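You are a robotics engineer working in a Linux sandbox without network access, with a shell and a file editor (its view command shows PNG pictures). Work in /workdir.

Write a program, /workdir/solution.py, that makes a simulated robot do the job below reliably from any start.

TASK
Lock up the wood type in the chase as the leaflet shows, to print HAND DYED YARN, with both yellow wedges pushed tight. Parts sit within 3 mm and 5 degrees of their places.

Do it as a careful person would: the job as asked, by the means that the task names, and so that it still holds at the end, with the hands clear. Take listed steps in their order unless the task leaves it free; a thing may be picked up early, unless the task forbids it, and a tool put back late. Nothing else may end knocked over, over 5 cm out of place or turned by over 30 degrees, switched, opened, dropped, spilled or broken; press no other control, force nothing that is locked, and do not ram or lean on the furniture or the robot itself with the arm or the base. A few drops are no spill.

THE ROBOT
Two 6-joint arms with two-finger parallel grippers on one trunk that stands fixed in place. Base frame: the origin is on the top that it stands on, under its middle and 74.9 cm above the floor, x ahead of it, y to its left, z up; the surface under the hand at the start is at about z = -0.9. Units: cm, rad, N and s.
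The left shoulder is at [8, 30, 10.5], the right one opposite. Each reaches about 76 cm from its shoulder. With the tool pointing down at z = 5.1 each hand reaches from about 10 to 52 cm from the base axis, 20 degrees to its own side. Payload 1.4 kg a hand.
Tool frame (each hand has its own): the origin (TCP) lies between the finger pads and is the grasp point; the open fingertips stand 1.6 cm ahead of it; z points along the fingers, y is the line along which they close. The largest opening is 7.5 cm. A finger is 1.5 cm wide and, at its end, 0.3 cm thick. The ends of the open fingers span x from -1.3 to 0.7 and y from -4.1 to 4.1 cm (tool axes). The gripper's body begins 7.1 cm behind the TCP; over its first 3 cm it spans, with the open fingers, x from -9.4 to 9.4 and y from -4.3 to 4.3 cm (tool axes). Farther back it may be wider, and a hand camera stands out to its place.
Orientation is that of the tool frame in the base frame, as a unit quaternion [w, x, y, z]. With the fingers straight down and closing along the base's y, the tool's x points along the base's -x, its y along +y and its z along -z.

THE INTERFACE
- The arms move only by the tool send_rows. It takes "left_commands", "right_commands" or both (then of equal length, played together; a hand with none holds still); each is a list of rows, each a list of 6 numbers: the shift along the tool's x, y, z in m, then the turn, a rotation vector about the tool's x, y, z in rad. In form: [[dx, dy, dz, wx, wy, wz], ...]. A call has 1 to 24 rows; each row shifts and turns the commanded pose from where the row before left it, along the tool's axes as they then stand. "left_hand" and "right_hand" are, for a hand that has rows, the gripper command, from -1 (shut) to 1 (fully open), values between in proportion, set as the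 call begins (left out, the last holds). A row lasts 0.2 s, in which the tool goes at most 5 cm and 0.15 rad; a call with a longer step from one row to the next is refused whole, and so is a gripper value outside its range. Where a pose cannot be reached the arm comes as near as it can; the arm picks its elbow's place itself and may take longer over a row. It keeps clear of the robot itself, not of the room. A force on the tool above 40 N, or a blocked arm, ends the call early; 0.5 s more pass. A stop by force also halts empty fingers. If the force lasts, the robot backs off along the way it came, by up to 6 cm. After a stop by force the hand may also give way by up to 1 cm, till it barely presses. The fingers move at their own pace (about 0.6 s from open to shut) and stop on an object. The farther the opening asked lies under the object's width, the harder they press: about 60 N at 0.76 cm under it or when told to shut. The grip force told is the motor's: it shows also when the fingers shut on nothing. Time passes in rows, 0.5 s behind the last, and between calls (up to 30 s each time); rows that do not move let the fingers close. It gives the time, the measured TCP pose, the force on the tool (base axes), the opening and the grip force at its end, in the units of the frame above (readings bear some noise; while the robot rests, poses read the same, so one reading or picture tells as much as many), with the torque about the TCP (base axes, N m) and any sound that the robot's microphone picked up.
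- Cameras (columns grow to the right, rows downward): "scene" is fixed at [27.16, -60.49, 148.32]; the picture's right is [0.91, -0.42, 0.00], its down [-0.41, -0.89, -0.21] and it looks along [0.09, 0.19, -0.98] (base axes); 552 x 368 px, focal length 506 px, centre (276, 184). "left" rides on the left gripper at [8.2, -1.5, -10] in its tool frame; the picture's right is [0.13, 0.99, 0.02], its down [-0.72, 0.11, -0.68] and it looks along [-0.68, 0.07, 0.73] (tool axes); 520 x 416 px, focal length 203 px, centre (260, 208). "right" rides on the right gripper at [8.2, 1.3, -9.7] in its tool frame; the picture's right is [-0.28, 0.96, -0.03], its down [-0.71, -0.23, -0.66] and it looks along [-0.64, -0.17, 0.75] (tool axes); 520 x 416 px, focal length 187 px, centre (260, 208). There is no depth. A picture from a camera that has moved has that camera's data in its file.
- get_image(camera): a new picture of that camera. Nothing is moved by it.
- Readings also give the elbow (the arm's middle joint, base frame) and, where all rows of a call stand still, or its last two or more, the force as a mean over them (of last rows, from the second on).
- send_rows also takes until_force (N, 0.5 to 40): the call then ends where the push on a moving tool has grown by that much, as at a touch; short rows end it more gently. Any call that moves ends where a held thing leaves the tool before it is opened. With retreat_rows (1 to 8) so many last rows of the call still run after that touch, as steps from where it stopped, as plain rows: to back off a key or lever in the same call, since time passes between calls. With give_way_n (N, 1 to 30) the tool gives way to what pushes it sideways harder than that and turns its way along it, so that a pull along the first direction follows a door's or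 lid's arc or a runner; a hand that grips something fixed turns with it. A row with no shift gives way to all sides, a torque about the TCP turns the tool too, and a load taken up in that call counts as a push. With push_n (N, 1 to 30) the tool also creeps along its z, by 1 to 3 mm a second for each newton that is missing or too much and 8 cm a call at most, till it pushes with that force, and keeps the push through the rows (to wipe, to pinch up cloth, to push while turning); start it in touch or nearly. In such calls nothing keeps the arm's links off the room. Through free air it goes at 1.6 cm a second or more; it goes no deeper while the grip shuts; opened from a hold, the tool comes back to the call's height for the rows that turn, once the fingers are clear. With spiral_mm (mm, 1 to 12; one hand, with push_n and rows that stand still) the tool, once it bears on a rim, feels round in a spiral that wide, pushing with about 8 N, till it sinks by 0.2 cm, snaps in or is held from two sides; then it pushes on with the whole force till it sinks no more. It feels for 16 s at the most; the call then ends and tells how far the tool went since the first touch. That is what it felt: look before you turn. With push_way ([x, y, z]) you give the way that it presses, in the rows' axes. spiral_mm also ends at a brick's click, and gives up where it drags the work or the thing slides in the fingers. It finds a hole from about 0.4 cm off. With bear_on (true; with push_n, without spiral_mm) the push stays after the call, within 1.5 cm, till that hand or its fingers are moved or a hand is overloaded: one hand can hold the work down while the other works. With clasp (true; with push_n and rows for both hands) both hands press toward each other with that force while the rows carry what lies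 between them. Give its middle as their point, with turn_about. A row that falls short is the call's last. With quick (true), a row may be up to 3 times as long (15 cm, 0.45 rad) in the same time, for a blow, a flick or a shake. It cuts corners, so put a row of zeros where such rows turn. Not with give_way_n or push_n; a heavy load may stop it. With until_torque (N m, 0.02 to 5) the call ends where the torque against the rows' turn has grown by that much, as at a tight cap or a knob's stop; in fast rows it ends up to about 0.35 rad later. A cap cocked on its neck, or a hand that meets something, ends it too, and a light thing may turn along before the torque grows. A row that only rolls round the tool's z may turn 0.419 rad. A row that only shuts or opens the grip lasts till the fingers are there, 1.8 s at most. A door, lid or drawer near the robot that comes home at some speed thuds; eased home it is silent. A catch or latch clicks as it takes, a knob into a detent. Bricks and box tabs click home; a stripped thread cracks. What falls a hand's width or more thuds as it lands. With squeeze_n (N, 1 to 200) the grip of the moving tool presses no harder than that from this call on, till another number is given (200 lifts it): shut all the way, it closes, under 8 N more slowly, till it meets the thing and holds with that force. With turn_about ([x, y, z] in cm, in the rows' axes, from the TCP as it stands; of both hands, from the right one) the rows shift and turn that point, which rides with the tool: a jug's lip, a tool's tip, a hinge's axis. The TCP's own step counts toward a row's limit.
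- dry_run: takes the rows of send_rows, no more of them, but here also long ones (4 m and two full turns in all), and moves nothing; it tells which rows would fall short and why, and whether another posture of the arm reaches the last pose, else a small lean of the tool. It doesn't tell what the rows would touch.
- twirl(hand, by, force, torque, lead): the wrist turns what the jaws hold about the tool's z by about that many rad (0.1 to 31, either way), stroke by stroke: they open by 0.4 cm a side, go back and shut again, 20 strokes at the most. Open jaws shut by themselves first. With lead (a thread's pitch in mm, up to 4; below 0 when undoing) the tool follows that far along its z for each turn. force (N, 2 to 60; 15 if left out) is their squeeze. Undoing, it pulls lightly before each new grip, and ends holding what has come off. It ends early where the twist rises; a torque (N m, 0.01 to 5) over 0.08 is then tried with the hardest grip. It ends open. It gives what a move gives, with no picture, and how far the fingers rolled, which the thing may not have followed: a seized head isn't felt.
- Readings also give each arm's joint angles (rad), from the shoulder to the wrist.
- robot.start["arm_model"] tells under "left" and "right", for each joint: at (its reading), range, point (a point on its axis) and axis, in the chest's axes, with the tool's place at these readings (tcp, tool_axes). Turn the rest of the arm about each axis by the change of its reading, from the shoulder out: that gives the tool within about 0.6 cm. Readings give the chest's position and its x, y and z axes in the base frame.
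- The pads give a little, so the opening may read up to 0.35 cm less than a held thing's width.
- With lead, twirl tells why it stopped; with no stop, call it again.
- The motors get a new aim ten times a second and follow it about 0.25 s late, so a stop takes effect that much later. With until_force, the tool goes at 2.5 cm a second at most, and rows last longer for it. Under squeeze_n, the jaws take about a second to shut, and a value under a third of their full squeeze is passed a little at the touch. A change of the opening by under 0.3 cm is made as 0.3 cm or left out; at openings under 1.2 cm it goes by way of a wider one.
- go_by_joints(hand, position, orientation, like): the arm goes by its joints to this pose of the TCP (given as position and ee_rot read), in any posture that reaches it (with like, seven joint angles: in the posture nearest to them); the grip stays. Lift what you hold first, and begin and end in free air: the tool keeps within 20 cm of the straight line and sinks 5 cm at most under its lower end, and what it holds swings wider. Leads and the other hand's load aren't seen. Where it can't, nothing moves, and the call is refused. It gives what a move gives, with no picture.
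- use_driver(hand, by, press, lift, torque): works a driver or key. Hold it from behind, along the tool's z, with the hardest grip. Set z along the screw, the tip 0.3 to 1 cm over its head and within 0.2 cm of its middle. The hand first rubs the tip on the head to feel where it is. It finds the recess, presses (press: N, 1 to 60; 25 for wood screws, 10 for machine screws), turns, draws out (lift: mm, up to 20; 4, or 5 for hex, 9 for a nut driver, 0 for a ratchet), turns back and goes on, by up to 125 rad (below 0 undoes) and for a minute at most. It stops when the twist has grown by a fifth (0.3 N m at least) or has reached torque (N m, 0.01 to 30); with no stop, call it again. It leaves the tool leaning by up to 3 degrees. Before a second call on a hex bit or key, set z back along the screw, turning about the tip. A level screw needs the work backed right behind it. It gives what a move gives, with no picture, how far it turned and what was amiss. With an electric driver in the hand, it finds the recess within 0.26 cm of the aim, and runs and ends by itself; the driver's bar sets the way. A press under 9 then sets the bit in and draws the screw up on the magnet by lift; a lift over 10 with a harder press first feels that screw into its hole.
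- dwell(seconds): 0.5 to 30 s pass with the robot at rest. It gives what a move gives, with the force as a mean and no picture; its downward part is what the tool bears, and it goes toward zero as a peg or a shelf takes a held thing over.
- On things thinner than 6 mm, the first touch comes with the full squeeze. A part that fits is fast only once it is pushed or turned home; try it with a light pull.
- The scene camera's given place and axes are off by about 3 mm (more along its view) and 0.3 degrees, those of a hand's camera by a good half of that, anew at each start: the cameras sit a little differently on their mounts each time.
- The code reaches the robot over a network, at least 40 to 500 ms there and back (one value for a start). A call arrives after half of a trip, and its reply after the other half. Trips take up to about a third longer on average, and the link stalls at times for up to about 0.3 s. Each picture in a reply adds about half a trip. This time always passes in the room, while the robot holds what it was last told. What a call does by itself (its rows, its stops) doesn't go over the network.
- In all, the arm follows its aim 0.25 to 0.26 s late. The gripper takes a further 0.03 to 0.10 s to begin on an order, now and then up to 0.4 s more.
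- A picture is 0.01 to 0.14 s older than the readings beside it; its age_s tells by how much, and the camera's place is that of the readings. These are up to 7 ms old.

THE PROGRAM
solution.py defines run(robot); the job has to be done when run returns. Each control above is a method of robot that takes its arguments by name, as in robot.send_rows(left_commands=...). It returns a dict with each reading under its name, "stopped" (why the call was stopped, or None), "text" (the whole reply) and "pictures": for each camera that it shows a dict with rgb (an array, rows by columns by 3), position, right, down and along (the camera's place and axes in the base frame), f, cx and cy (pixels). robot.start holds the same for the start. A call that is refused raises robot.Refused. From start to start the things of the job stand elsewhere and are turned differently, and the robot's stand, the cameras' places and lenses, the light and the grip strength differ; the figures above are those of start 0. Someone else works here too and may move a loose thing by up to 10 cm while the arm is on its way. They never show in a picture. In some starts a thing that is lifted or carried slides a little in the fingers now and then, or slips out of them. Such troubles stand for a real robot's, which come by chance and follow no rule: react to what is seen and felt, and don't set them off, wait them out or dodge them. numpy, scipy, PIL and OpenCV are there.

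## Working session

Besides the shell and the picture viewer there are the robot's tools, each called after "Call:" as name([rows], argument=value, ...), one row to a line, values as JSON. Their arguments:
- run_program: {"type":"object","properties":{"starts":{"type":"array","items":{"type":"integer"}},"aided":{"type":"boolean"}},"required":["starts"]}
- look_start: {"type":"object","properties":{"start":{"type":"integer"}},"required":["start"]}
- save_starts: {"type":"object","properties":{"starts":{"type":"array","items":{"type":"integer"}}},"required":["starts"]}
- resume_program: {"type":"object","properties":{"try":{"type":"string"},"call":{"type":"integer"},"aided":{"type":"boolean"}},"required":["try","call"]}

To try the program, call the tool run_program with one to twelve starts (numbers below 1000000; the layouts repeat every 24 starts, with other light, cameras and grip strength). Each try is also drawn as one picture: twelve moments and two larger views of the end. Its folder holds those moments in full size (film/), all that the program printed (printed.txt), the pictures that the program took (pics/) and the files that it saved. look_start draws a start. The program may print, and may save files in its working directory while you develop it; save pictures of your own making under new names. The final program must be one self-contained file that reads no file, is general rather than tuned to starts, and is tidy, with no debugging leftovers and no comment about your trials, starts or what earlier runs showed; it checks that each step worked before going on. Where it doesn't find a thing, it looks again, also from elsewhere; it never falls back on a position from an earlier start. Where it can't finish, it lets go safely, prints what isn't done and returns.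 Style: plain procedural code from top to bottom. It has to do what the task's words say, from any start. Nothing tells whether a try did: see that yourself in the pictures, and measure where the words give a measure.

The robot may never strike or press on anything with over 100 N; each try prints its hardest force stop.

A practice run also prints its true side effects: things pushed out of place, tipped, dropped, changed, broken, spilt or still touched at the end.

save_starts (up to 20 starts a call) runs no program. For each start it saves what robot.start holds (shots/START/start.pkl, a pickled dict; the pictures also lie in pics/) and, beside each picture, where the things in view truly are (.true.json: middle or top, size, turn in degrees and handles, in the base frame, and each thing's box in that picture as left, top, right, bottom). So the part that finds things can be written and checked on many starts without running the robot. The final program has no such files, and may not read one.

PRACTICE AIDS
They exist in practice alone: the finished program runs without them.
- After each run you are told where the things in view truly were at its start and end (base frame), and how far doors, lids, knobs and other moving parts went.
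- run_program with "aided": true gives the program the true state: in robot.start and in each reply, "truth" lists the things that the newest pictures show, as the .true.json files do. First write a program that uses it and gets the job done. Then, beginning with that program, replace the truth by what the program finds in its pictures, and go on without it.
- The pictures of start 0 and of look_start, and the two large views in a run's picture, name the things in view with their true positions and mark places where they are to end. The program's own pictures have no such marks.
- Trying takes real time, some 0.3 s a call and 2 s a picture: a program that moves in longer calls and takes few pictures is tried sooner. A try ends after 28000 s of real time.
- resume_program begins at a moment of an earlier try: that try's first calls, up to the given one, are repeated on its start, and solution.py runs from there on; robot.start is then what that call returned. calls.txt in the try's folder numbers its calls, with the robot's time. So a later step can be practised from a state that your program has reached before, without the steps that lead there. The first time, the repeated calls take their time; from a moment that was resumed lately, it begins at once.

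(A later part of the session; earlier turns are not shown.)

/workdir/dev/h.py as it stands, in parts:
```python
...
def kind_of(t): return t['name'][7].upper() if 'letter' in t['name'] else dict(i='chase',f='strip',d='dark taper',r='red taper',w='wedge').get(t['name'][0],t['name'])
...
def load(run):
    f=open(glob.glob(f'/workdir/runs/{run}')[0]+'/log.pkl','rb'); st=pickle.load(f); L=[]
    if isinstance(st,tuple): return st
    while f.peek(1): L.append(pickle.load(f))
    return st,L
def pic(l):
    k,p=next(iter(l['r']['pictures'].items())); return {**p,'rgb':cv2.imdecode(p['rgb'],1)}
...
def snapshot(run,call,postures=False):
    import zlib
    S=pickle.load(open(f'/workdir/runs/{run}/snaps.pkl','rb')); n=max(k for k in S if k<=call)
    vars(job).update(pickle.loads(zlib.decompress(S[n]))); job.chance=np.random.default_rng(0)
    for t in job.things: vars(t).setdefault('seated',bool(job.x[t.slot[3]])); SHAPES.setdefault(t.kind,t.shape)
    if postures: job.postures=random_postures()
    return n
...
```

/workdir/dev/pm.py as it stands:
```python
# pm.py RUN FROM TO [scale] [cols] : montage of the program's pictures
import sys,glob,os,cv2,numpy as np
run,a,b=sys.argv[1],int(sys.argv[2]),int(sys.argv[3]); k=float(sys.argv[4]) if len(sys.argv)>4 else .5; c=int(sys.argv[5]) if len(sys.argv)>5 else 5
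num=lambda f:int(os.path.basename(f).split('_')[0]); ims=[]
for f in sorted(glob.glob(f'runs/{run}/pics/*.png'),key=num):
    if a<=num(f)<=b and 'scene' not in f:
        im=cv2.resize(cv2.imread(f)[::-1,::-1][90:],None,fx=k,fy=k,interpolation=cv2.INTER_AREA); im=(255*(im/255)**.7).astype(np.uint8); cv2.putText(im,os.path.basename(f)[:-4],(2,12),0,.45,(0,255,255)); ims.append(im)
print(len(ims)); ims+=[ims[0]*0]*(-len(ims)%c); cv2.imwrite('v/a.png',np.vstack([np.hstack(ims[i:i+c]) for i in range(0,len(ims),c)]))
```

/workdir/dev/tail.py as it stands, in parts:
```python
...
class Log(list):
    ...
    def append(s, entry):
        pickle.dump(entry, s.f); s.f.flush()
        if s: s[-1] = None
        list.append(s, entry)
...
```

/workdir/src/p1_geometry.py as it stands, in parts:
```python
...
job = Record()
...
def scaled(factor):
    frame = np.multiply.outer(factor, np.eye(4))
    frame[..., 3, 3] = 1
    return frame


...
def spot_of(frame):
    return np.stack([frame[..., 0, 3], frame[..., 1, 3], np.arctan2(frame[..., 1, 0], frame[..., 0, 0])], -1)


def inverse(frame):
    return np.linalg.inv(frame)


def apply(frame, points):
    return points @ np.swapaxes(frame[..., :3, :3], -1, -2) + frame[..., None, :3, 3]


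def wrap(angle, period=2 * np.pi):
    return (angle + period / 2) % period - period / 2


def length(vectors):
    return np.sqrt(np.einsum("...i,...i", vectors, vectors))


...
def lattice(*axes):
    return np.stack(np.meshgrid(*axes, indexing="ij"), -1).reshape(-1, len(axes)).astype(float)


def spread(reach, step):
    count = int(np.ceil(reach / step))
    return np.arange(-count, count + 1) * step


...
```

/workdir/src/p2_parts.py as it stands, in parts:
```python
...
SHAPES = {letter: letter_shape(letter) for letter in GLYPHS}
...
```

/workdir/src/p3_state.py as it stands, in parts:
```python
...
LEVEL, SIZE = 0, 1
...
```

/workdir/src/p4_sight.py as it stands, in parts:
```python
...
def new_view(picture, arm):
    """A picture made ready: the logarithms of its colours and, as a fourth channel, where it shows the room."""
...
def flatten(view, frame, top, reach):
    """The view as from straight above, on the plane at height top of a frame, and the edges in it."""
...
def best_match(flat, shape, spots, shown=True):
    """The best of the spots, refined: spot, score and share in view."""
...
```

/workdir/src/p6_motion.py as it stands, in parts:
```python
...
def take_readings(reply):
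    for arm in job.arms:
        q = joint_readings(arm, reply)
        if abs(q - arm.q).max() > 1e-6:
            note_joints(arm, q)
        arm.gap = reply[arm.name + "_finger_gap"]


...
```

```bash
cd /workdir && awk '$1>=190 && $1<=345' runs/055_start412/notes.txt | grep -v "descend\|glide" | cut -c1-150 | head -90; grep "things" runs/055_start412/notes.txt; python dev/pm.py 055_start412 235 350 0.4 6
```

```text
194 off H [ 0.04 -1.36 -0.15] 
194 push plan right 0.16 1.36
200 pushed 1 1.36
202 off H [ 0.09  0.01 -0.74] 
202 off strip loose
202 fetch strip [ 36.63 -36.06   0.74] right 0.65 at [-0.    0.    2.15] z [ 0.  0. -1.] y [0. 1. 0.]
208 grip strip 1.24 1.15
209 deliver [0.68 1.47]
212 slid -0.01 0.03 0.03
214 slid -0.01 0.05 0.05
215 TROUBLE the strip sits badly in the fingers
216 deliver [0.81 1.47]
218 slid -0.01 0.01 0.01
220 slid -0.01 0.02 0.02
221 TROUBLE the strip sits badly in the fingers
222 deliver [inf inf]
222 relay [47.44 -5.91  2.14] 1.73
225 slid -0.01 0.07 0.07
229 slid -0.01 0.04 0.04
242 anchor [-0.    0.   -0.02  0.01 -0.    0.  ]
244 off strip loose
244 fetch strip [47.27 -5.94  2.15] right 0.80 at [-0.    0.    2.15] z [ 0.  0. -1.] y [0. 1. 0.]
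251 grip strip 1.24 1.15
252 deliver [0.77 1.2 ]
255 slid -0.01 0.02 0.02
257 slid -0.01 0.03 0.03
268 off strip [ 0.8  -1.24 -1.54] 
268 push plan right 0.13 1.24
275 pushed 1 1.24
277 off strip [ 0.81  0.01 -0.13] 
277 push plan right 0.56 0.81
284 pushed 0 0.81
290 off strip [1.11 0.03 0.07] 
290 push plan right 1.54 1.11
296 pushed 0 1.11
298 off strip [0.57 0.17 0.62] 
298 push plan right 0.67 0.57
308 pushed 0 0.57
316 off strip [-0.09  1.15 -0.09] 
324 score strip 0.28
324 off strip [-0.1   1.15 -0.08] 
332 score strip 0.14
332 off strip [-0.1   1.15 -0.07] 
332 off D loose
332 fetch D [ 39.67 -41.12   2.45] right 0.07 at [ 0.   -0.    2.15] z [-0.  0. -1.] y [-0. -1.  0.]
338 grip D 4.12 4.03
339 deliver [0.]
342 slid -0.08 0.51 0.51
344 slid -0.01 0.51 0.51
79 things chase:0.66 D:0.81 D:0.77 D:0.80 H:0.72 Y:0.72 R:0.67 Y:0.78 N:0.57 A:0.53 N:0.67 E:0.56 S:0.50 A:0.54 dark taper:0.76 strip:0.78 red taper:0.68 strip:0.73 wedge:0.81 wedge:0.61 block on its end:0.64
25
```

View /workdir/v/a.png

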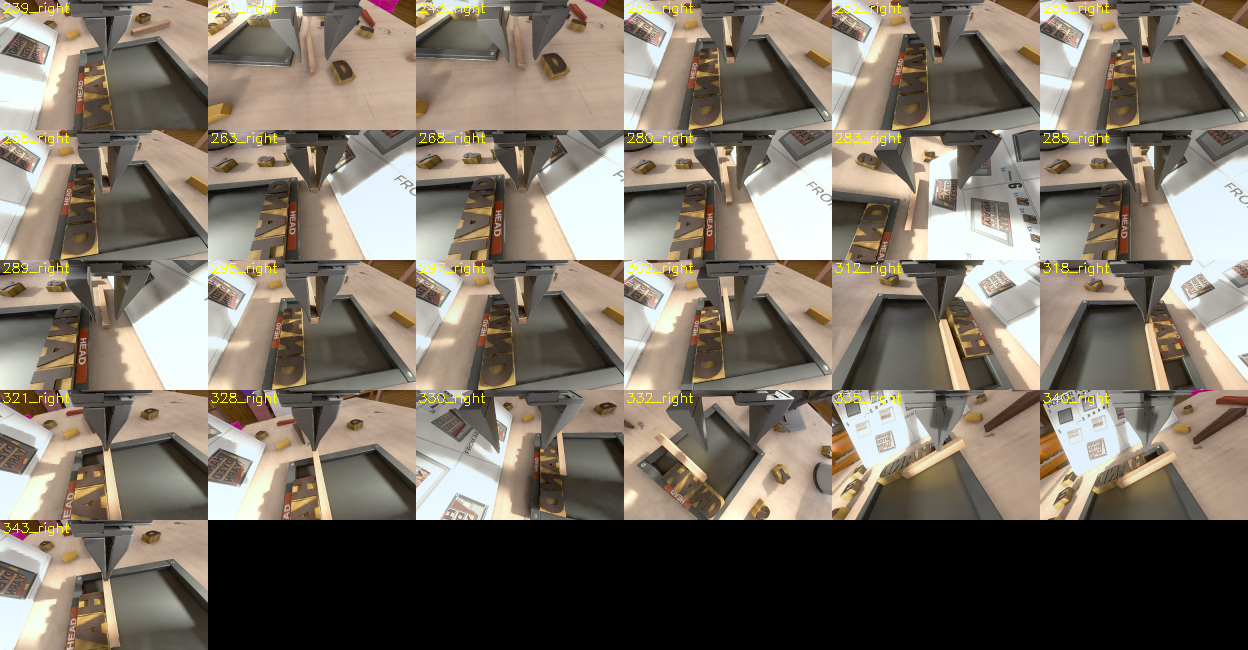

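```bash
cd /workdir && cat > dev/dr2.py <<'E'
exec(open('/workdir/dev/h.py').read())
st,L=load('055_start412')
for i in range(195,335):
    l=L[i]
    if l['name']!='get_image': continue
    B=[F for k,s,F,h in l['things'] if k=='strip' and F[0,3]<55]
    T=[t for t in l['r']['truth'] if 'strip' in t['name'] and t['centre'][0]<55]
    print(i+1,[(spot_of(F)*[1,1,57.3],round(F[2,3],1)) for F in B],[(t['centre'],t['yaw'],t['tilt']) for t in T])
E
python dev/dr2.py | sed 's/array//g; s/np.float64//g'; python dev/pm.py 055_start412 241 289 0.6 4
```

```text
197 [(([ 36.64, -36.04,  42.57]), (-0.6))] [([36.5, -35.6, 0.3], -137.0, 0)]
202 [(([ 36.64, -36.06,  42.53]), (-0.6))] [([36.5, -35.6, 0.3], -137.0, 0)]
204 [(([ 36.63, -36.06,  42.56]), (-0.6))] [([40.8, -31.6, 0.3], -137.0, 0)]
206 [(([ 36.63, -36.05,  42.52]), (-0.6))] [([40.8, -31.6, 0.3], -137.0, 0)]
212 [(([ 40.33, -15.25, -56.97]), (4.0))] [([43.3, -19.8, 4.9], 124.0, 1)]
214 [(([ 40.51, -15.17, -56.85]), (2.6))] [([43.3, -19.8, 3.4], 124.0, 0)]
218 [(([ 40.43, -15.14, -56.76]), (4.3))] [([43.4, -19.7, 5.2], 124.0, 0)]
220 [(([ 40.38, -15.15, -56.82]), (2.6))] [([43.3, -19.7, 3.5], 124.0, 0)]
225 [(([ 47.47,  -6.06, 122.74]), (3.4))] [([43.8, -0.7, 4.4], -57.0, 2)]
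229 [(([ 47.4 ,  -5.84, 123.02]), (2.0))] [([43.6, -0.3, 3.2], -57.0, 2)]
241 [(([ 47.27,  -5.94, 123.05]), (-0.6))] [([43.6, -0.6, 0.3], -57.0, 0)]
244 [(([ 47.27,  -5.94, 123.05]), (-0.6))] [([43.6, -0.6, 0.3], -57.0, 0)]
246 [(([ 47.27,  -5.94, 123.13]), (-0.6))] [([43.6, -0.6, 0.3], -57.0, 0)]
249 [(([ 47.27,  -5.94, 123.13]), (-0.6))] [([43.6, -0.6, 0.3], -57.0, 0)]
255 [(([ 40.36, -15.13, -56.68]), (4.0))] [([43.3, -19.7, 5.0], 124.0, 1)]
257 [(([ 40.55, -15.17, -57.17]), (2.7))] [([43.4, -19.7, 3.6], 124.0, 1)]
268 [(([ 40.16, -14.47, -57.4 ]), (-0.1))] [([42.9, -19.1, 1.6], 123.0, 7)]
271 [(([ 40.16, -14.59, -58.41]), (-0.1))] [([42.9, -19.1, 1.6], 123.0, 7)]
277 [(([ 41.19, -13.92, -57.18]), (-0.1))] [([43.8, -18.4, 1.6], 122.0, 7)]
280 [(([ 41.2 , -13.92, -56.98]), (-0.1))] [([43.8, -18.4, 1.6], 122.0, 7)]
286 [(([ 40.75, -13.24, -56.88]), (-0.1))] [([43.8, -18.4, 1.6], 122.0, 7)]
288 [(([ 40.75, -13.24, -56.87]), (-0.1))] [([43.8, -18.4, 1.6], 122.0, 7)]
290 [(([ 40.75, -13.24, -56.86]), (-0.1))] [([43.8, -18.4, 1.6], 122.0, 7)]
293 [(([ 41.38, -14.16, -56.74]), (-0.1))] [([43.8, -18.4, 1.6], 122.0, 7)]
298 [(([ 40.77, -13.23, -56.8 ]), (-0.1))] [([43.8, -18.3, 1.6], 123.0, 7)]
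300 [(([ 41.2 , -13.62, -56.17]), (-0.1))] [([43.8, -18.3, 1.6], 123.0, 7)]
310 [(([ 40.89, -13.15, -56.66]), (-0.1))] [([43.9, -18.2, 1.6], 123.0, 7)]
312 [(([ 40.88, -13.14, -56.66]), (-0.1))] [([43.9, -18.2, 1.6], 123.0, 7)]
314 [(([ 40.88, -13.14, -56.66]), (-0.1))] [([43.9, -18.2, 1.6], 123.0, 7)]
316 [(([ 40.88, -13.14, -56.65]), (-0.1))] [([43.9, -18.2, 1.6], 123.0, 7)]
318 [] [([43.9, -18.2, 1.6], 123.0, 7)]
320 [] [([43.9, -18.2, 1.6], 123.0, 7)]
322 [] [([43.9, -18.2, 1.6], 123.0, 7)]
324 [] [([43.9, -18.2, 1.6], 123.0, 7)]
326 [] [([43.9, -18.2, 1.6], 123.0, 7)]
328 [] [([43.9, -18.2, 1.6], 123.0, 7)]
330 [] [([43.9, -18.2, 1.6], 123.0, 7)]
332 [] [([43.9, -18.2, 1.6], 123.0, 7)]
334 [(([ 41.67, -12.52, -56.84]), (-0.1))] [([43.9, -18.2, 1.6], 123.0, 7)]
12
```

View /workdir/v/a.png

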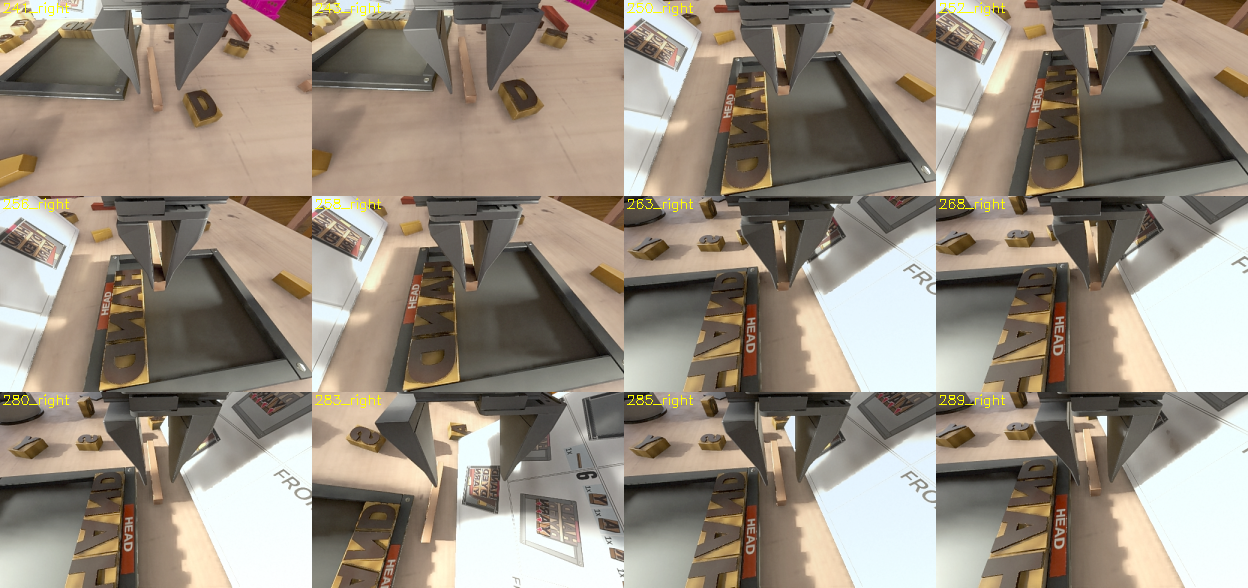

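```bash
cd /workdir && cat src/p5_track.py
```

```text
# ---------------------------------------------------------------- following known things

def sharpness(view, frame):
    """Pixels per cm on a level face at the frame's origin, in the direction in which they are fewest."""
    eye = (inverse(frame) @ camera_frame(view))[:3, 3] - [0, 0, 2]
    return view.f * eye[2] / (eye @ eye)


def edges_in_view(view, shape, frame, thing=None):
    """A shape's edge points in its own frame, and which of them exist and are not hidden by other things."""
    edges, eye = shape.edges, (inverse(frame) @ camera_frame(view))[:2, 3]
    heights = np.where(((eye - edges[:, :2]) * edges[:, 2:4]).sum(1) > 0, edges[:, 4], edges[:, 5])
    points = np.c_[edges[:, :2], np.nan_to_num(heights)]
    free = first_hits(all_solids(thing), apply(frame, points), camera_frame(view)[:3, 3]) == 1
    return points, ~np.isnan(heights) & free


def measure_edges(view, thing, frame, reach):
    """Seeks each edge of a thing across its direction: the points, where they show, the normals and the weights."""
    points, shown = edges_in_view(view, thing.shape, frame, thing)
    points, edges = points[shown], thing.shape.edges[shown]
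    if len(points) < 5:
        return None
    to_camera, normals = inverse(camera_frame(view)) @ frame, np.c_[edges[:, 2:4], np.zeros(len(edges))]
    uv = pixels(view, to_camera, points)
    along = pixels(view, to_camera, points + np.cross([0, 0, 1], normals) * (0.25 - 0.17 * abs(edges[:, 6:7]))) - uv
    across = unit(along)[:, ::-1] * [1, -1]
    grain = ((pixels(view, to_camera, points + 0.01 * normals) - uv) * across).sum(1) * 100
    across, grain = across * np.sign(grain)[:, None], abs(grain)
    steps = spread(13, 0.5)
    cuts = np.mean([sample(view.image, (uv + k * along)[:, None] + across[:, None] * steps[:, None])
                    for k in (-1, -0.5, 0, 0.5, 1)], 0)
    change = np.gradient(np.exp(0.5 * cuts[..., :3]), axis=1)
    slope = np.where(edges[:, 6:7] > 0, change @ BRIGHTNESS, np.sqrt(abs((change @ CONTRAST * change).sum(-1))))
    near = steps / np.clip(reach * grain, 1.5, 12)[:, None]
    peak = (slope >= np.roll(slope, 1, 1)) & (slope > np.roll(slope, -1, 1)) & (abs(near) <= 1) & (slope > 0.003)
    rows, best = np.arange(len(uv)), (peak * slope * np.exp(-near ** 2)).argmax(1)
    before, at, after = (slope[rows, (best + k) % len(steps)] for k in (-1, 0, 1))
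    offset = steps[best] + 0.25 * (before - after) / np.minimum(before - 2 * at + after, -1e-9)
    good = peak[rows, best] & (grain > 2) & ((cuts[..., 3] > 0.99) | (abs(near) > 1.3)).all(1)
    if good.sum() < 8:
        return None
    weights = min(1, (12 if thing.kind == "chase" else 7) / good.sum()) / (0.3 + (grain * edges[:, 7]) ** 2)
    return points[good], (uv + across * offset[:, None])[good], across[good], weights[good]


def trial_states():
    """The states that are in doubt, and the estimate followed by a small change of each of them."""
    open_ = np.flatnonzero(np.diag(job.cov) > 0)
    return open_, np.vstack([job.x, job.x + 1e-5 * np.eye(len(job.x))[open_]])


def least_score(thing):
    if thing.kind in LETTERS:
        return np.clip(0.75 * thing.trust, 0.33, 0.4)
    return 0.4 if thing.kind == "chase" else 0.33


def follow(view, thing, open_, trials):
    """The frame in which a known thing shows in a view, or None."""
    frame = shape_frame(thing)
    grain = sharpness(view, frame)
    if grain < (2.5 if thing.kind == "chase" else 3.2):
        return None
    points, shown = edges_in_view(view, thing.shape, frame, thing)
    to_camera = inverse(camera_frame(view, trials)) @ shape_frame(thing, trials)
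    if (shown * sample(view.image, pixels(view, to_camera[0], points))[:, 3]).mean() < 0.1:
        return None
    eye = inverse(to_camera[0])[:3, 3]
    rays = apply(inverse(to_camera[0]), to_camera[:, :3, 3]) - eye
    drift = (eye - rays * eye[2] / rays[:, 2:])[1:, :2] / 1e-5
    doubt = np.sqrt(np.trace(drift.T @ job.cov[np.ix_(open_, open_)] @ drift))
    turn_doubt = np.sqrt(job.cov[thing.slot[2], thing.slot[2]]) + 0.015 * doubt
    distance, angle = min(0.3 + 2 * doubt, 4), min(0.03 + 2 * turn_doubt, 0.6)
    flat = flatten(view, frame, thing.shape.top, abs(thing.shape.outline).max(0) + distance + 5)
    for extra in (0, 1):
        spot, score, share = best_match(flat, thing.shape,
                                        spots_around(thing.shape, 0, distance + extra, angle + 0.2 * extra), shown)
        if score > least_score(thing) + 0.1 * extra or share < 0.6:
            break
    else:
        thing.misses += grain > 5 and share > 0.75
        return None
    if (score < least_score(thing) + 0.2 * extra * (share < 0.6)
            or share < min(0.6, (0.15 if thing.kind == "chase" else 0.35) + 0.4 * doubt)):
        return None
    if (thing.seated and thing.kind in GLOW
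            and mean_colour(view, to_camera[0] @ at_spot(spot), thing.shape.face) @ GLOW[thing.kind] < -0.15):
        return None
    if length(spot[:2]) > 1 and any(other.kind == thing.kind and other is not thing and not other.holder and
                                    length((thing_frame(other)
                                            - frame @ at_spot(spot))[:2, 3]) < 1.2 for other in job.things):
        return None
    if length(spot[:2]) > 0.3 + 3 * doubt or abs(spot[2]) > 0.07 + 3 * turn_doubt:
        if share < 0.7 or grain < 5 or score < 0.55 or thing.seated and thing.kind == "dark taper":
            thing.misses += grain > 5 and share > 0.75
            return None
        loosen(thing, length(spot[:2]), abs(spot[2]))
    thing.score, thing.misses, thing.seen = score, 0, job.looks
    return frame @ at_spot(spot)


def correct(view, matches):
    """The filter's update from things with the frames in which they show."""
    open_, trials = trial_states()
    prior, cov = job.x[open_], job.cov[np.ix_(open_, open_)]
    from_room = inverse(camera_frame(view, trials))
    varied = [from_room @ shape_frame(thing, trials) for thing, _ in matches]
    gain = cov
    for round_, reach in enumerate((0.3, 0.25, 0.2)):
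        sets, slopes = [], []
        for (thing, frame), to_camera in zip(matches, varied):
            wide = 1 + (thing.kind == "chase") * (2 - round_) * 25 * np.sqrt(cov[SIZE, SIZE])
            found = measure_edges(view, thing, shape_frame(thing) if round_ else frame, reach * wide)
            if found:
                across = (pixels(view, to_camera, found[0]) * found[2]).sum(-1)
                slopes.append((across[1:] - across[0]).T / 1e-5)
                sets.append((thing, *found))
        if not sets:
            break
        slopes, weights = np.vstack(slopes), np.concatenate([found[4] for found in sets])
        for step in range(4):
            from_room = inverse(camera_frame(view))
            misfit = np.concatenate([((pixels(view, from_room @ shape_frame(thing), points) - uv) * across).sum(1)
                                     for thing, points, uv, across, _ in sets])
            usual = 1e3 if round_ == step == 0 else max(1, 2 * np.median(abs(misfit)))
            weighed = slopes.T * weights / (1 + (misfit / usual) ** 2)
            gain = np.linalg.solve(np.eye(len(cov)) + cov @ (weighed @ slopes), cov)
            job.x[open_] = prior + gain @ (weighed @ (slopes @ (job.x[open_] - prior) - misfit))
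        view.misfit = np.median(abs(misfit))  # dev
    job.cov[np.ix_(open_, open_)] = (gain + gain.T) / 2


def take_in(view):
    """Finds the known things in a view and learns from them."""
    job.looks += 1
    for thing in job.things:
        loosen(thing, 0.012, 0.012 / length(thing.shape.outline).max())
    for letters in (True, False):
        open_, trials = trial_states()
        matches = [(thing, follow(view, thing, open_, trials)) for thing in job.things
                   if (thing.kind in LETTERS) == letters and not thing.holder]
        correct(view, [(thing, frame) for thing, frame in matches if frame is not None])
    view.frame = camera_frame(view)


def look(arm):
    view = new_view(job.robot.get_image(camera=arm.name)["pictures"][arm.name], arm)
    take_in(view)
    return view


def check_hold(view, thing):
    """Sees whether a held part has slid down in the fingers. Returns how clearly it shows there."""
    tool, frame = tool_frame(thing.holder), thing_frame(thing)
    drop, along, swing = lattice(np.arange(-0.5, 1.8, 0.07), spread(0.3, 0.1), spread(0.24, 0.03)).T
    pivot = tool @ shift(*TIP[0])
    frames = pivot @ spin(1, swing) @ inverse(pivot) @ shift(*np.outer(tool[:2, 0], along), -drop) @ frame
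    agree, count = wire_scores(view, wire_field(view, 0.8), thing.shape.wires, frames @ scaled(job.x[SIZE]))
    scores = agree / (count + 2) - 0.08 * np.tanh(abs(drop) / 0.3) - 0.3 * abs(along) - 0.4 * abs(swing)
    held = apply(inverse(frames) @ tool, TIP)[:, 0, 2] < thing.shape.top * job.x[SIZE] + 0.4
    slid = drop[np.where(held, scores, -9).argmax()]
    note("slid", slid, scores.max(), scores[abs(drop) < 0.15].max())
    if abs(slid) > 0.35:
        thing.grip = inverse(tool) @ shift(0, 0, -slid) @ frame
    return scores.max()


def note_joints(arm, q):
    """Takes new joint readings; the errors that belong to one posture fade with the way gone."""
    keep = np.exp(-(length(q - arm.q) / 0.8) ** 0.7)
    job.x[arm.wobble] *= keep
    job.cov[arm.wobble] *= keep
    job.cov[:, arm.wobble] *= keep
    job.cov[arm.wobble, arm.wobble] += (1 - keep ** 2) * WOBBLE ** 2
    arm.q = q


FINGER_LINES = np.array([[[0.62, 0.24, 1.46], [0.6, 0.68, -0.9]], [[0.62, 0, 1.46], [0.6, 0, -0.9]],
                         [[-0.55, 0, 1.49], [-2.5, 0, -1]], [[0.62, 0, 1.46], [-0.55, 0, 1.49]],
                         [[0.62, 0, 1.46], [0.62, 0.24, 1.46]]])


def sight_fingers(arm, views):
    """Learns how a hand's camera sits on its bracket from where the fingertips show."""
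    offsets = lattice(*[spread(0.5, 0.06)] * 3)
    scores = -0.25 * length(offsets) ** 2
    for view in views:
        lines = np.vstack([(FINGER_LINES + [0, view.gap / 2, 0]) * [1, side, 1] for side in (1, -1)])
        points = lines[:, :1] + (lines[:, 1:] - lines[:, :1]) * np.linspace(0.15, 0.85, 6)[:, None]
        uv = pixels(view, inverse(arm.mount), (points + offsets[:, None, None]).reshape(-1, 3)).reshape(-1, 10, 6, 2)
        doubled = -(unit(uv[0, :, -1] - uv[0, :, 0]) @ [1, 1j]) ** 2
        field = sample(edge_field(view.image), uv).mean(2)
        agree = field[..., 2] * doubled.real + field[..., 3] * doubled.imag
        scores += agree @ np.tile([1, 0.3, 1, 0.6, 0.6], 2) / 7 / len(views)
    open_, trials = trial_states()
    tip = np.array([[0, 0, 1.0]])
    shows = (apply(arm.mount @ inverse(arm.mount @ nudged(trials[:, arm.bracket])), tip) - tip)[:, 0]
    slopes, cov = (shows[1:] - shows[0]).T / 1e-5, job.cov[np.ix_(open_, open_)]
    gain = cov @ slopes.T @ np.linalg.inv(slopes @ cov @ slopes.T + np.diag([0.06, 0.04, 0.08]) ** 2)
    job.x[open_] += gain @ (offsets[scores.argmax()] - shows[0])
    job.cov[np.ix_(open_, open_)] -= gain @ slopes @ cov
```

```bash
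cd /workdir && cat > dev/dr3.py <<'E'
exec(open('/workdir/dev/h.py').read())
import re
from multiprocessing import Pool
def one(f):
    t=open(f).read(); out=[]
    try: st,L=load(f.split('/')[1])
    except Exception: return out
    for m in re.finditer(r'^(\d+) fetch (.*?) \[ *(\S+) +(\S+)',t,re.M):
        n,kind,p=int(m[1]),m[2],np.array([float(m[3]),float(m[4])])
        if n>=len(L)-5: continue
        def near(l): return [x for x in l.get('r',{}).get('truth',[]) if kind_of(x)==kind and length(x['centre'][:2]-p)<11.5] if l['name']=='get_image' else []
        after=next((near(l) for l in L[n:n+8] if near(l)),None)
        if not after or min(length(x['centre'][:2]-p) for x in after)<1.6: continue
        before=next((x for l in L[n::-1] for x in near(l) if length(x['centre'][:2]-p)<1.6),None)
        if not before: continue
        a=min(after,key=lambda x:length(x['centre'][:2]-p)); d=np.subtract(a['centre'],before['centre'])[:2]
        if length(d)>.8: out.append('%s %d %s moved %.1f at %.0f to its axis, turned %.0f'%(f[5:-10],n,kind,length(d),wrap(np.degrees(np.arctan2(d[1],d[0]))-before['yaw'],360),wrap(a['yaw']-before['yaw'],360)))
    return out
with Pool(2) as P:
    for o in P.imap(one,[f for f in sorted(glob.glob('runs/0[2-5]*/notes.txt')) if os.path.exists(f[:-9]+'log.pkl')]):
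        for l in o: print(l)
E
python dev/dr3.py; ls runs/0[2-5]*/log.pkl | wc -l; awk '/^def (best_match|match|spots_around|flatten|scores_at|match_scores|wire_scores)\(/{p=1;print;next} /^def /{p=0} p' src/*.py; grep -n "^def " src/p4_sight.py
```

```text
020_start1 513 A moved 3.2 at -141 to its axis, turned -1
020_start13 363 strip moved 9.3 at -175 to its axis, turned -1
020_start14 166 A moved 5.2 at -6 to its axis, turned -1
020_start4 436 R moved 5.1 at 119 to its axis, turned 9
020_start7 115 A moved 5.6 at 90 to its axis, turned 2
021_start22 595 dark taper moved 9.3 at -75 to its axis, turned 6
021_start23 139 H moved 8.1 at -133 to its axis, turned 1
021_start5 83 D moved 7.0 at 80 to its axis, turned 7
023_start32 263 Y moved 5.1 at 0 to its axis, turned -4
023_start5 428 N moved 8.0 at 97 to its axis, turned 0
024_start55 363 strip moved 5.5 at -117 to its axis, turned 3
036_start41 172 H moved 5.6 at -90 to its axis, turned -1
036_start41 184 H moved 5.9 at -90 to its axis, turned 0
036_start55 135 D moved 5.8 at 8 to its axis, turned 1
040_start74 299 Y moved 4.8 at -35 to its axis, turned -3
040_start79 104 N moved 8.0 at 143 to its axis, turned -1
050_start1454 77 D moved 9.0 at -37 to its axis, turned -7
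050_start85 93 N moved 7.7 at 169 to its axis, turned 3
050_start86 148 H moved 7.4 at -49 to its axis, turned 1
051_start300 106 D moved 5.4 at 23 to its axis, turned 0
052_start311 337 strip moved 6.9 at -19 to its axis, turned -1
052_start314 319 D moved 7.2 at -167 to its axis, turned 3
054_start401 65 dark taper moved 7.0 at 86 to its axis, turned -4
054_start401 76 dark taper moved 7.0 at 86 to its axis, turned -4
055_start412 202 strip moved 5.9 at 180 to its axis, turned 0
055_start422 305 D moved 6.9 at -26 to its axis, turned -1
123
def flatten(view, frame, top, reach):
    """The view as from straight above, on the plane at height top of a frame, and the edges in it."""
    half = np.ceil(np.broadcast_to(reach, 2) * GRAIN).astype(int)
    to_camera = inverse(camera_frame(view)) @ frame
    lens = np.array([[view.f, 0, view.centre[0]], [0, view.f, view.centre[1]], [0, 0, 1]])
    plane = to_camera @ shift(*(-half / GRAIN), top) @ scaled(0.5 / GRAIN)
    image = cv2.pyrDown(cv2.warpPerspective(view.image, lens @ plane[:3, [0, 1, 3]], tuple(4 * half + 1),
                                            flags=cv2.INTER_LINEAR | cv2.WARP_INVERSE_MAP))
    rows, columns = np.ogrid[:image.shape[0], :image.shape[1]]
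    ahead = 2 * plane[2, 0] * columns + 2 * plane[2, 1] * rows + plane[2, 3] > 1
    free = cv2.erode(((image[..., 3] > 0.995) & ahead).astype(np.float32), np.ones((3, 3)))
    field = edge_field(image) * free[..., None]
    return Record(image=image, field=field, free=free[..., None], half=half, top=top, frame=frame,
                  eye=inverse(to_camera)[:3, 3])


def match_scores(flat, shape, spots, shown=True):
    """How well the shape's edges agree with the picture at each spot, from -1 to 1, and the share in view."""
    edges = shape.edges
    turn, origin = np.exp(1j * spots[:, 2:]), spots[:, :1] + 1j * spots[:, 1:2]
    normals, eye = turn * (edges[:, 2] + 1j * edges[:, 3]), complex(*flat.eye[:2])
    rays = origin + turn * (edges[:, 0] + 1j * edges[:, 1]) - eye
    heights = np.where((rays * normals.conj()).real < 0, edges[:, 4], edges[:, 5])
    exists = ~np.isnan(heights)
    onto = eye + rays * (flat.eye[2] - flat.top) / (flat.eye[2] - np.nan_to_num(heights))
    uv = np.stack([onto.real, onto.imag], -1) * GRAIN + flat.half
    field, doubled = sample(flat.field, uv), normals ** 2
    rises = field[..., 0] * normals.real + field[..., 1] * normals.imag
    changes = field[..., 2] * doubled.real + field[..., 3] * doubled.imag
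    dark = edges[:, 6] * ((heights > 0) | (edges[:, 6] > 0))
    agree = dark * rises + (1 - abs(dark)) * np.maximum(changes, -0.3)
    weight = exists * shown / exists.sum(1, keepdims=True)
    share = (weight * sample(flat.free, uv)[..., 0]).sum(1)
    return (weight * agree).sum(1) / (0.85 * share + 0.15), share


def best_match(flat, shape, spots, shown=True):
    """The best of the spots, refined: spot, score and share in view."""
    step = np.array([0.2, 0.2, 0.25 / length(shape.outline).max()])
    for shrink in (1, 0.7, 0.5, 0.3, 0):
        scores, shares = np.hstack([match_scores(flat, shape, spots[first:first + 1000], shown)
                                    for first in range(0, len(spots), 1000)])
        best = scores.argmax()
        found = spots[best], scores[best], shares[best]
        spots = spots[best] + lattice(*[[-1, 0, 1]] * 3) * step * shrink
    return found


def wire_scores(view, field, wires, frames):
    """For a block in each of the frames, however it is turned: the sum of its visible edge points' agreement with
    a wire field, and their number."""
    to_camera = (inverse(camera_frame(view)) @ frames).astype(np.float32)
    points, ways, first, second = np.moveaxis(wires.astype(np.float32)
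                                              @ np.swapaxes(to_camera[:, None, :3, :3], -1, -2), 2, 0)
    points = points + to_camera[:, None, :3, 3]
    facing = [np.einsum("ijk,ijk->ij", points, normals) < 0 for normals in (first, second)]
    flat = points[..., :2] / np.maximum(points[..., 2:], 0.01)
    du, dv = np.moveaxis(unit(ways[..., :2] - flat * ways[..., 2:]), -1, 0)
    values = sample(field, view.centre + view.f * flat)
    weights = (((facing[0] | facing[1]) - 0.4 * (facing[0] & facing[1]))
               * values[..., 2] * (points[..., 2] < values[..., 3] + 0.4))
    agree = values[..., 0] * (dv * dv - du * du) - values[..., 1] * 2 * du * dv
    return (weights * np.maximum(agree, -0.2)).sum(1), weights.sum(1)


def spots_around(shape, spot, distance, angle):
    return spot + lattice(spread(distance, 0.33), spread(distance, 0.33),
                          spread(angle, 0.45 / length(shape.outline).max()))


10:def camera_frame(view, x=None):
18:def pixels(view, to_camera, points):
23:def sample(image, uv):
30:def gripper_mask(view, size):
44:def log_colours(rgb):
50:def new_view(picture, arm):
60:def edge_field(image):
69:def flatten(view, frame, top, reach):
85:def match_scores(flat, shape, spots, shown=True):
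105:def best_match(flat, shape, spots, shown=True):
117:def wire_scores(view, field, wires, frames):
134:def depth_map(view, solids):
143:def wire_field(view, blur, depth=100):
149:def spots_around(shape, spot, distance, angle):
154:def all_solids(but=None):
158:def first_hits(solids, starts, ends):
```

```bash
cd /workdir && sed -n 80,100p dev/h.py; cat > dev/dr4.py <<'E'
exec(open('/workdir/dev/h.py').read())
import re
from multiprocessing import Pool
def one(f):
    t=open(f).read(); out=[]; run=f.split('/')[1]
    try: st,L=load(run); snapshot(run,150)
    except Exception as e: return out
    for m in re.finditer(r'^(\d+) fetch (strip|dark taper|red taper) \[ *(\S+) +(\S+)',t,re.M):
        n,kind,p=int(m[1]),m[2],np.array([float(m[3]),float(m[4])])
        i=next((j for j in range(n,min(n+8,len(L)-1)) if L[j]['name']=='get_image'),None)
        if i is None or 'x' not in L[i+1]: continue
        take_readings(next(l['r'] for l in L[i::-1] if l['name']!='get_image' and 'right_joint angles' in l.get('r',{})))
        job.x=L[i]['x'].copy(); arm=job.arms[L[i]['kw']['camera']=='right']; view=new_view(pic(L[i]),arm)
        F=min((F for k,s,F,h in L[i]['things'] if k.startswith(kind)),key=lambda F:length(F[:2,3]-p))@scaled(job.x[SIZE]); shape=SHAPES[kind]
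        flat=flatten(view,F,shape.top,[22,8]); spots=lattice(spread(10.5,.3),spread(1,.33),spread(.1,.05)); far=abs(spots[:,0])>2.2
        a=best_match(flat,shape,spots[abs(spots[:,0])<1]); b=best_match(flat,shape,spots[far])
        out.append((b[1]-a[1],f'{run} {n} {kind} near {a[0]} {a[1]:.2f} {a[2]:.2f} far {b[0]} {b[1]:.2f} {b[2]:.2f}'))
    return out
with Pool(2) as P: R=sum(P.map(one,[f for f in sorted(glob.glob('runs/0[2-5]*/notes.txt')) if os.path.exists(f[:-9]+'log.pkl')],1),[])
R.sort(reverse=True); print(len(R),np.percentile([r[0] for r in R],[5,25,50,75,90,95]))
for r in R[:22]: print('%.2f'%r[0],r[1])
E
python dev/dr4.py
```

```text
    """job as it was just before log entry i was made (estimates only)"""
    job.robot=Record(start=st); job.x=np.zeros(0); job.cov=np.zeros((0,0)); new_states([0,1],[1,1]); job.arms=[new_arm('left',1,st),new_arm('right',-1,st)]; job.looks=0; job.chance=np.random.default_rng(0)
    r=[m['r'] for m in [dict(r=st)]+L[:i] if 'right_joint angles' in m.get('r',{})][-1]
    for a in job.arms: a.q=a.aim=a.parked=joint_readings(a,r); a.gap=r[a.name+'_finger_gap']
    job.x=L[i]['x'].copy(); job.cov=np.zeros((len(job.x),)*2); job.fixtures=np.array([prism(f,-1,2.1) for f in FEET[-1:]+FEET])
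    job.things=[Record(kind=k,shape=SHAPES[k.split(' fallen')[0]],slot=s,holder=None,score=0,misses=0,seen=0,seated=bool(job.x[s[3]])) for k,s,f,h in L[i]['things'] if not h]
def framed_views(st,L,a,b):
    V=[]
    for i in range(a,min(b,len(L)-1)):
        if L[i]['name']=='get_image' and L[i]['kw']['camera']!='scene' and 'x' in L[i+1]:
            at_call(st,L,i+1); v=new_view(pic(L[i]),job.arms[L[i]['kw']['camera']=='right']); v.call=i+1
            job.cov[v.arm.wobble,v.arm.wobble]=WOBBLE**2; take_in(v); V.append(v)
    return V
def snapshot(run,call,postures=False):
    import zlib
    S=pickle.load(open(f'/workdir/runs/{run}/snaps.pkl','rb')); n=max(k for k in S if k<=call)
    vars(job).update(pickle.loads(zlib.decompress(S[n]))); job.chance=np.random.default_rng(0)
    for t in job.things: vars(t).setdefault('seated',bool(job.x[t.slot[3]])); SHAPES.setdefault(t.kind,t.shape)
    if postures: job.postures=random_postures()
    return n
def cases(run):
622 [-0.41 -0.3  -0.2  -0.13 -0.02  0.17]
0.35 055_start412 244 strip near [ 0.4   0.   -0.03] 0.32 1.00 far [5.9 0.  0. ] 0.66 1.00
0.35 020_start13 363 strip near [-1.4  -0.72  0.02] 0.35 0.91 far [-8.7  -0.86  0.01] 0.69 0.45
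0.32 054_start402 270 red taper near [-0.4  -1.08  0.14] -0.08 0.53 far [-7.5   1.62 -0.03] 0.23 0.72
0.30 024_start55 450 strip near [1.1  0.91 0.11] 0.12 1.00 far [6.   1.48 0.06] 0.41 1.00
0.30 036_start55 914 red taper near [ 0.3   1.05 -0.07] -0.05 1.00 far [-10.64  -0.76  -0.19] 0.25 1.00
0.29 024_start57 687 strip near [-0.36 -1.42 -0.17] -0.05 1.00 far [ 8.86 -1.68  0.17] 0.24 1.00
0.28 055_start412 202 strip near [ 1.4  -0.06 -0.02] 0.40 1.00 far [ 5.9  -0.1  -0.02] 0.68 1.00
0.26 051_start305 655 red taper near [-0.2   0.37  0.05] 0.47 1.00 far [-2.84  0.49  0.06] 0.73 1.00
0.25 036_start42 1089 red taper near [-0.3   0.73  0.  ] 0.08 0.90 far [ 7.74 -0.95  0.11] 0.34 1.00
0.24 054_start402 235 red taper near [ 0.2  -1.36  0.06] -0.04 1.00 far [ 7.58 -1.28 -0.03] 0.21 1.00
0.24 024_start55 1466 strip near [-0.82  1.32  0.03] -0.03 0.67 far [-5.9   0.82  0.06] 0.21 0.78
0.23 024_start57 562 strip near [-0.6   1.62  0.07] -0.01 1.00 far [ 8.2  -1.19  0.03] 0.22 0.96
0.22 050_start1214 972 red taper near [-0.4  -0.37  0.08] 0.31 1.00 far [ 8.3   0.89 -0.07] 0.53 0.55
0.21 024_start55 1398 strip near [-0.94 -0.29  0.06] -0.05 0.89 far [5.7  1.52 0.07] 0.17 0.85
0.21 024_start55 1923 strip near [ 0.7  -0.69 -0.14] -0.01 0.70 far [-5.8   0.95 -0.05] 0.20 0.94
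0.21 024_start55 1502 strip near [-0.76  0.93 -0.1 ] -0.07 1.00 far [-5.8  -0.83 -0.01] 0.14 1.00
0.21 024_start55 1434 strip near [ 0.3  -0.72  0.06] -0.05 1.00 far [-8.3  -1.42 -0.01] 0.16 1.00
0.21 024_start55 1637 strip near [-0.36  0.26 -0.17] -0.05 1.00 far [ 5.7  -1.32  0.14] 0.16 1.00
0.20 024_start55 1957 strip near [-0.5  -0.76 -0.02] -0.06 1.00 far [ 5.5  -0.29  0.11] 0.14 1.00
0.20 024_start55 1854 strip near [ 0.44 -1.38 -0.07] -0.04 0.52 far [ 8.    0.59 -0.16] 0.15 0.96
0.19 036_start42 826 strip near [-0.6   0.99  0.04] 0.02 1.00 far [-5.7  -0.2   0.11] 0.21 1.00
0.18 051_start305 674 red taper near [-1.4   0.1  -0.03] 0.67 0.89 far [-2.12  0.1  -0.03] 0.85 0.83
```

```bash
cd /workdir && python - <<'E'
s=open('dev/dr4.py').read()
s=s.replace("        out.append((b[1]-a[1],f'{run}","        T=[x for x in L[i]['r'].get('truth',[]) if kind_of(x)==kind and length(x['centre'][:2]-p)<12]; T=[apply(inverse(F),np.array([x['centre']]))[0,:2] for x in T]\n        if b[1]>.45 and a[1]>.28: out.append((b[1]-a[1],f'{T} {run}")
open('dev/dr4.py','w').write(s)
E
python dev/dr4.py | sed 's/array//'; awk '$1>=640 && $1<=700' runs/051_start305/notes.txt | grep -v "descend\|glide" | cut -c1-150 | head -30
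```

```text
442 [-0.35 -0.27 -0.19 -0.13 -0.07 -0.03]
0.35 [([6.58, 0.16])] 055_start412 244 strip near [ 0.4   0.   -0.03] 0.32 1.00 far [5.9 0.  0. ] 0.66 1.00
0.35 [([-9.54, -0.09])] 020_start13 363 strip near [-1.4  -0.72  0.02] 0.35 0.91 far [-8.7  -0.86  0.01] 0.69 0.45
0.28 [([6.18, 0.47])] 055_start412 202 strip near [ 1.4  -0.06 -0.02] 0.40 1.00 far [ 5.9  -0.1  -0.02] 0.68 1.00
0.26 [] 051_start305 655 red taper near [-0.2   0.37  0.05] 0.47 1.00 far [-2.84  0.49  0.06] 0.73 1.00
0.22 [] 050_start1214 972 red taper near [-0.4  -0.37  0.08] 0.31 1.00 far [ 8.3   0.89 -0.07] 0.53 0.55
0.18 [] 051_start305 674 red taper near [-1.4   0.1  -0.03] 0.67 0.89 far [-2.12  0.1  -0.03] 0.85 0.83
0.11 [([ 0.66, -0.73])] 040_start72 625 dark taper near [ 0.06 -0.06  0.  ] 0.48 0.73 far [9.   1.28 0.07] 0.59 0.67
0.09 [([-0.2, -0.1])] 051_start86 216 strip near [-0.08 -0.76  0.01] 0.60 0.93 far [2.74 1.03 0.07] 0.69 0.70
0.06 [([-0.34, -0.51])] 040_start65 612 dark taper near [ 0.38 -0.14  0.01] 0.48 0.73 far [8.64 1.26 0.09] 0.55 0.74
0.02 [([-0.12,  0.18])] 051_start86 396 strip near [-1.4  -0.45  0.  ] 0.50 0.84 far [-1.9  -0.45  0.  ] 0.53 0.84
-0.01 [([ 0.18, -0.  ])] 024_start56 192 strip near [ 0.08  0.1  -0.01] 0.58 0.94 far [-2.48  0.14  0.  ] 0.57 0.74
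-0.01 [([-0.06,  0.36])] 050_start1454 214 strip near [0.74 1.56 0.05] 0.76 0.60 far [3.7  1.7  0.04] 0.75 0.55
-0.02 [([ 0.76, -0.85])] 020_start0 544 dark taper near [-0.38 -0.25  0.  ] 0.57 1.00 far [ 4.54 -1.09  0.  ] 0.56 0.73
-0.02 [([-0.78, -0.  ])] 024_start55 714 strip near [-0.56  0.19  0.  ] 0.58 0.85 far [-3.4   0.33  0.  ] 0.56 0.72
-0.02 [([-1.39,  0.21]), array([ 4.35, -3.25])] 055_start421 181 strip near [-0.24  0.04  0.01] 0.63 0.76 far [-2.2   0.06  0.  ] 0.61 0.66
-0.02 [([0.07, 0.18])] 040_start74 665 dark taper near [0.12 0.   0.  ] 0.52 0.84 far [3.5  0.99 0.08] 0.50 0.71
-0.02 [([-0.47,  0.54])] 020_start7 196 strip near [-0.1  0.   0. ] 0.73 0.98 far [-2.6  0.   0. ] 0.71 0.72
-0.02 [([-0.22,  0.09])] 024_start58 373 strip near [ 0.1  -0.16  0.  ] 0.59 0.70 far [-3.44  1.38  0.11] 0.57 0.55
-0.03 [([ 0.66, -0.95])] 052_start1200 576 dark taper near [ 0.78 -0.66  0.02] 0.60 0.80 far [ 3.6  -0.56 -0.02] 0.58 0.66
-0.03 [([0.32, 0.35])] 055_start420 567 dark taper near [-0.3  -0.06  0.  ] 0.57 0.97 far [ 2.56 -0.06  0.  ] 0.54 0.72
-0.03 [([ 0.33, -0.05])] 022_start26 231 strip near [-0.06  0.    0.  ] 0.67 0.88 far [2.02 0.   0.  ] 0.64 0.78
-0.03 [([-0.14, -0.19])] 052_start308 187 strip near [-0.06 -0.04  0.  ] 0.77 0.86 far [-2.06 -0.04  0.  ] 0.74 0.78
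640 off dark taper [ 0.11 -0.12 -0.26] 
645 anchor [ 0.   -0.01 -0.01  0.01 -0.   -0.  ]
647 perch dark taper [0.52 0.4 ]
647 off red taper loose
647 fetch red taper [ 60.9 -50.1  -2.5] right 6.01 at [1.72 0.59 2.58] z [-0.36  0.06 -0.93] y [-0.08  0.99  0.1 ]
654 STOP stopped in row 3 (right hand): the held thing left the tool; the commanded pose is now the measured one 4, 0.0] right_finger_gap: 0.0 right_g
654 TROUBLE stopped in row 3 (right hand): the held thing left the tool; the commanded pose is now the measured one
655 off red taper loose
655 fetch red taper [ 60.9  -50.08  -2.49] right 9.00 at [1.99 0.63 2.43] z [-0.66  0.02 -0.75] y [ 0.08 -0.99 -0.1 ]
662 grip red taper 1.47 1.14
663 deliver [inf]
663 relay [ 48.04 -44.83  -2.39] 5.46
665 slid -0.36 0.16 0.12
667 slid 0.06 0.20 0.20
674 off red taper loose
674 fetch red taper [ 48.5  -44.35  -2.35] right 3.50 at [2.79 0.76 2.41] z [ 0.  0. -1.] y [-0.08  1.    0.  ]
677 TROUBLE the red taper has moved
677 off red taper loose
677 fetch red taper [ 49.94 -42.98  -2.37] right 3.76 at [2.79 0.76 2.41] z [ 0.  0. -1.] y [-0.08  1.    0.  ]
683 grip red taper 1.34 1.28
684 deliver [1.64]
686 slid -0.01 0.61 0.61
689 slid -0.01 0.61 0.61
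699 off red taper [ 0.33 -0.89 -7.38] 
699 push plan right 6.93 0.89
```

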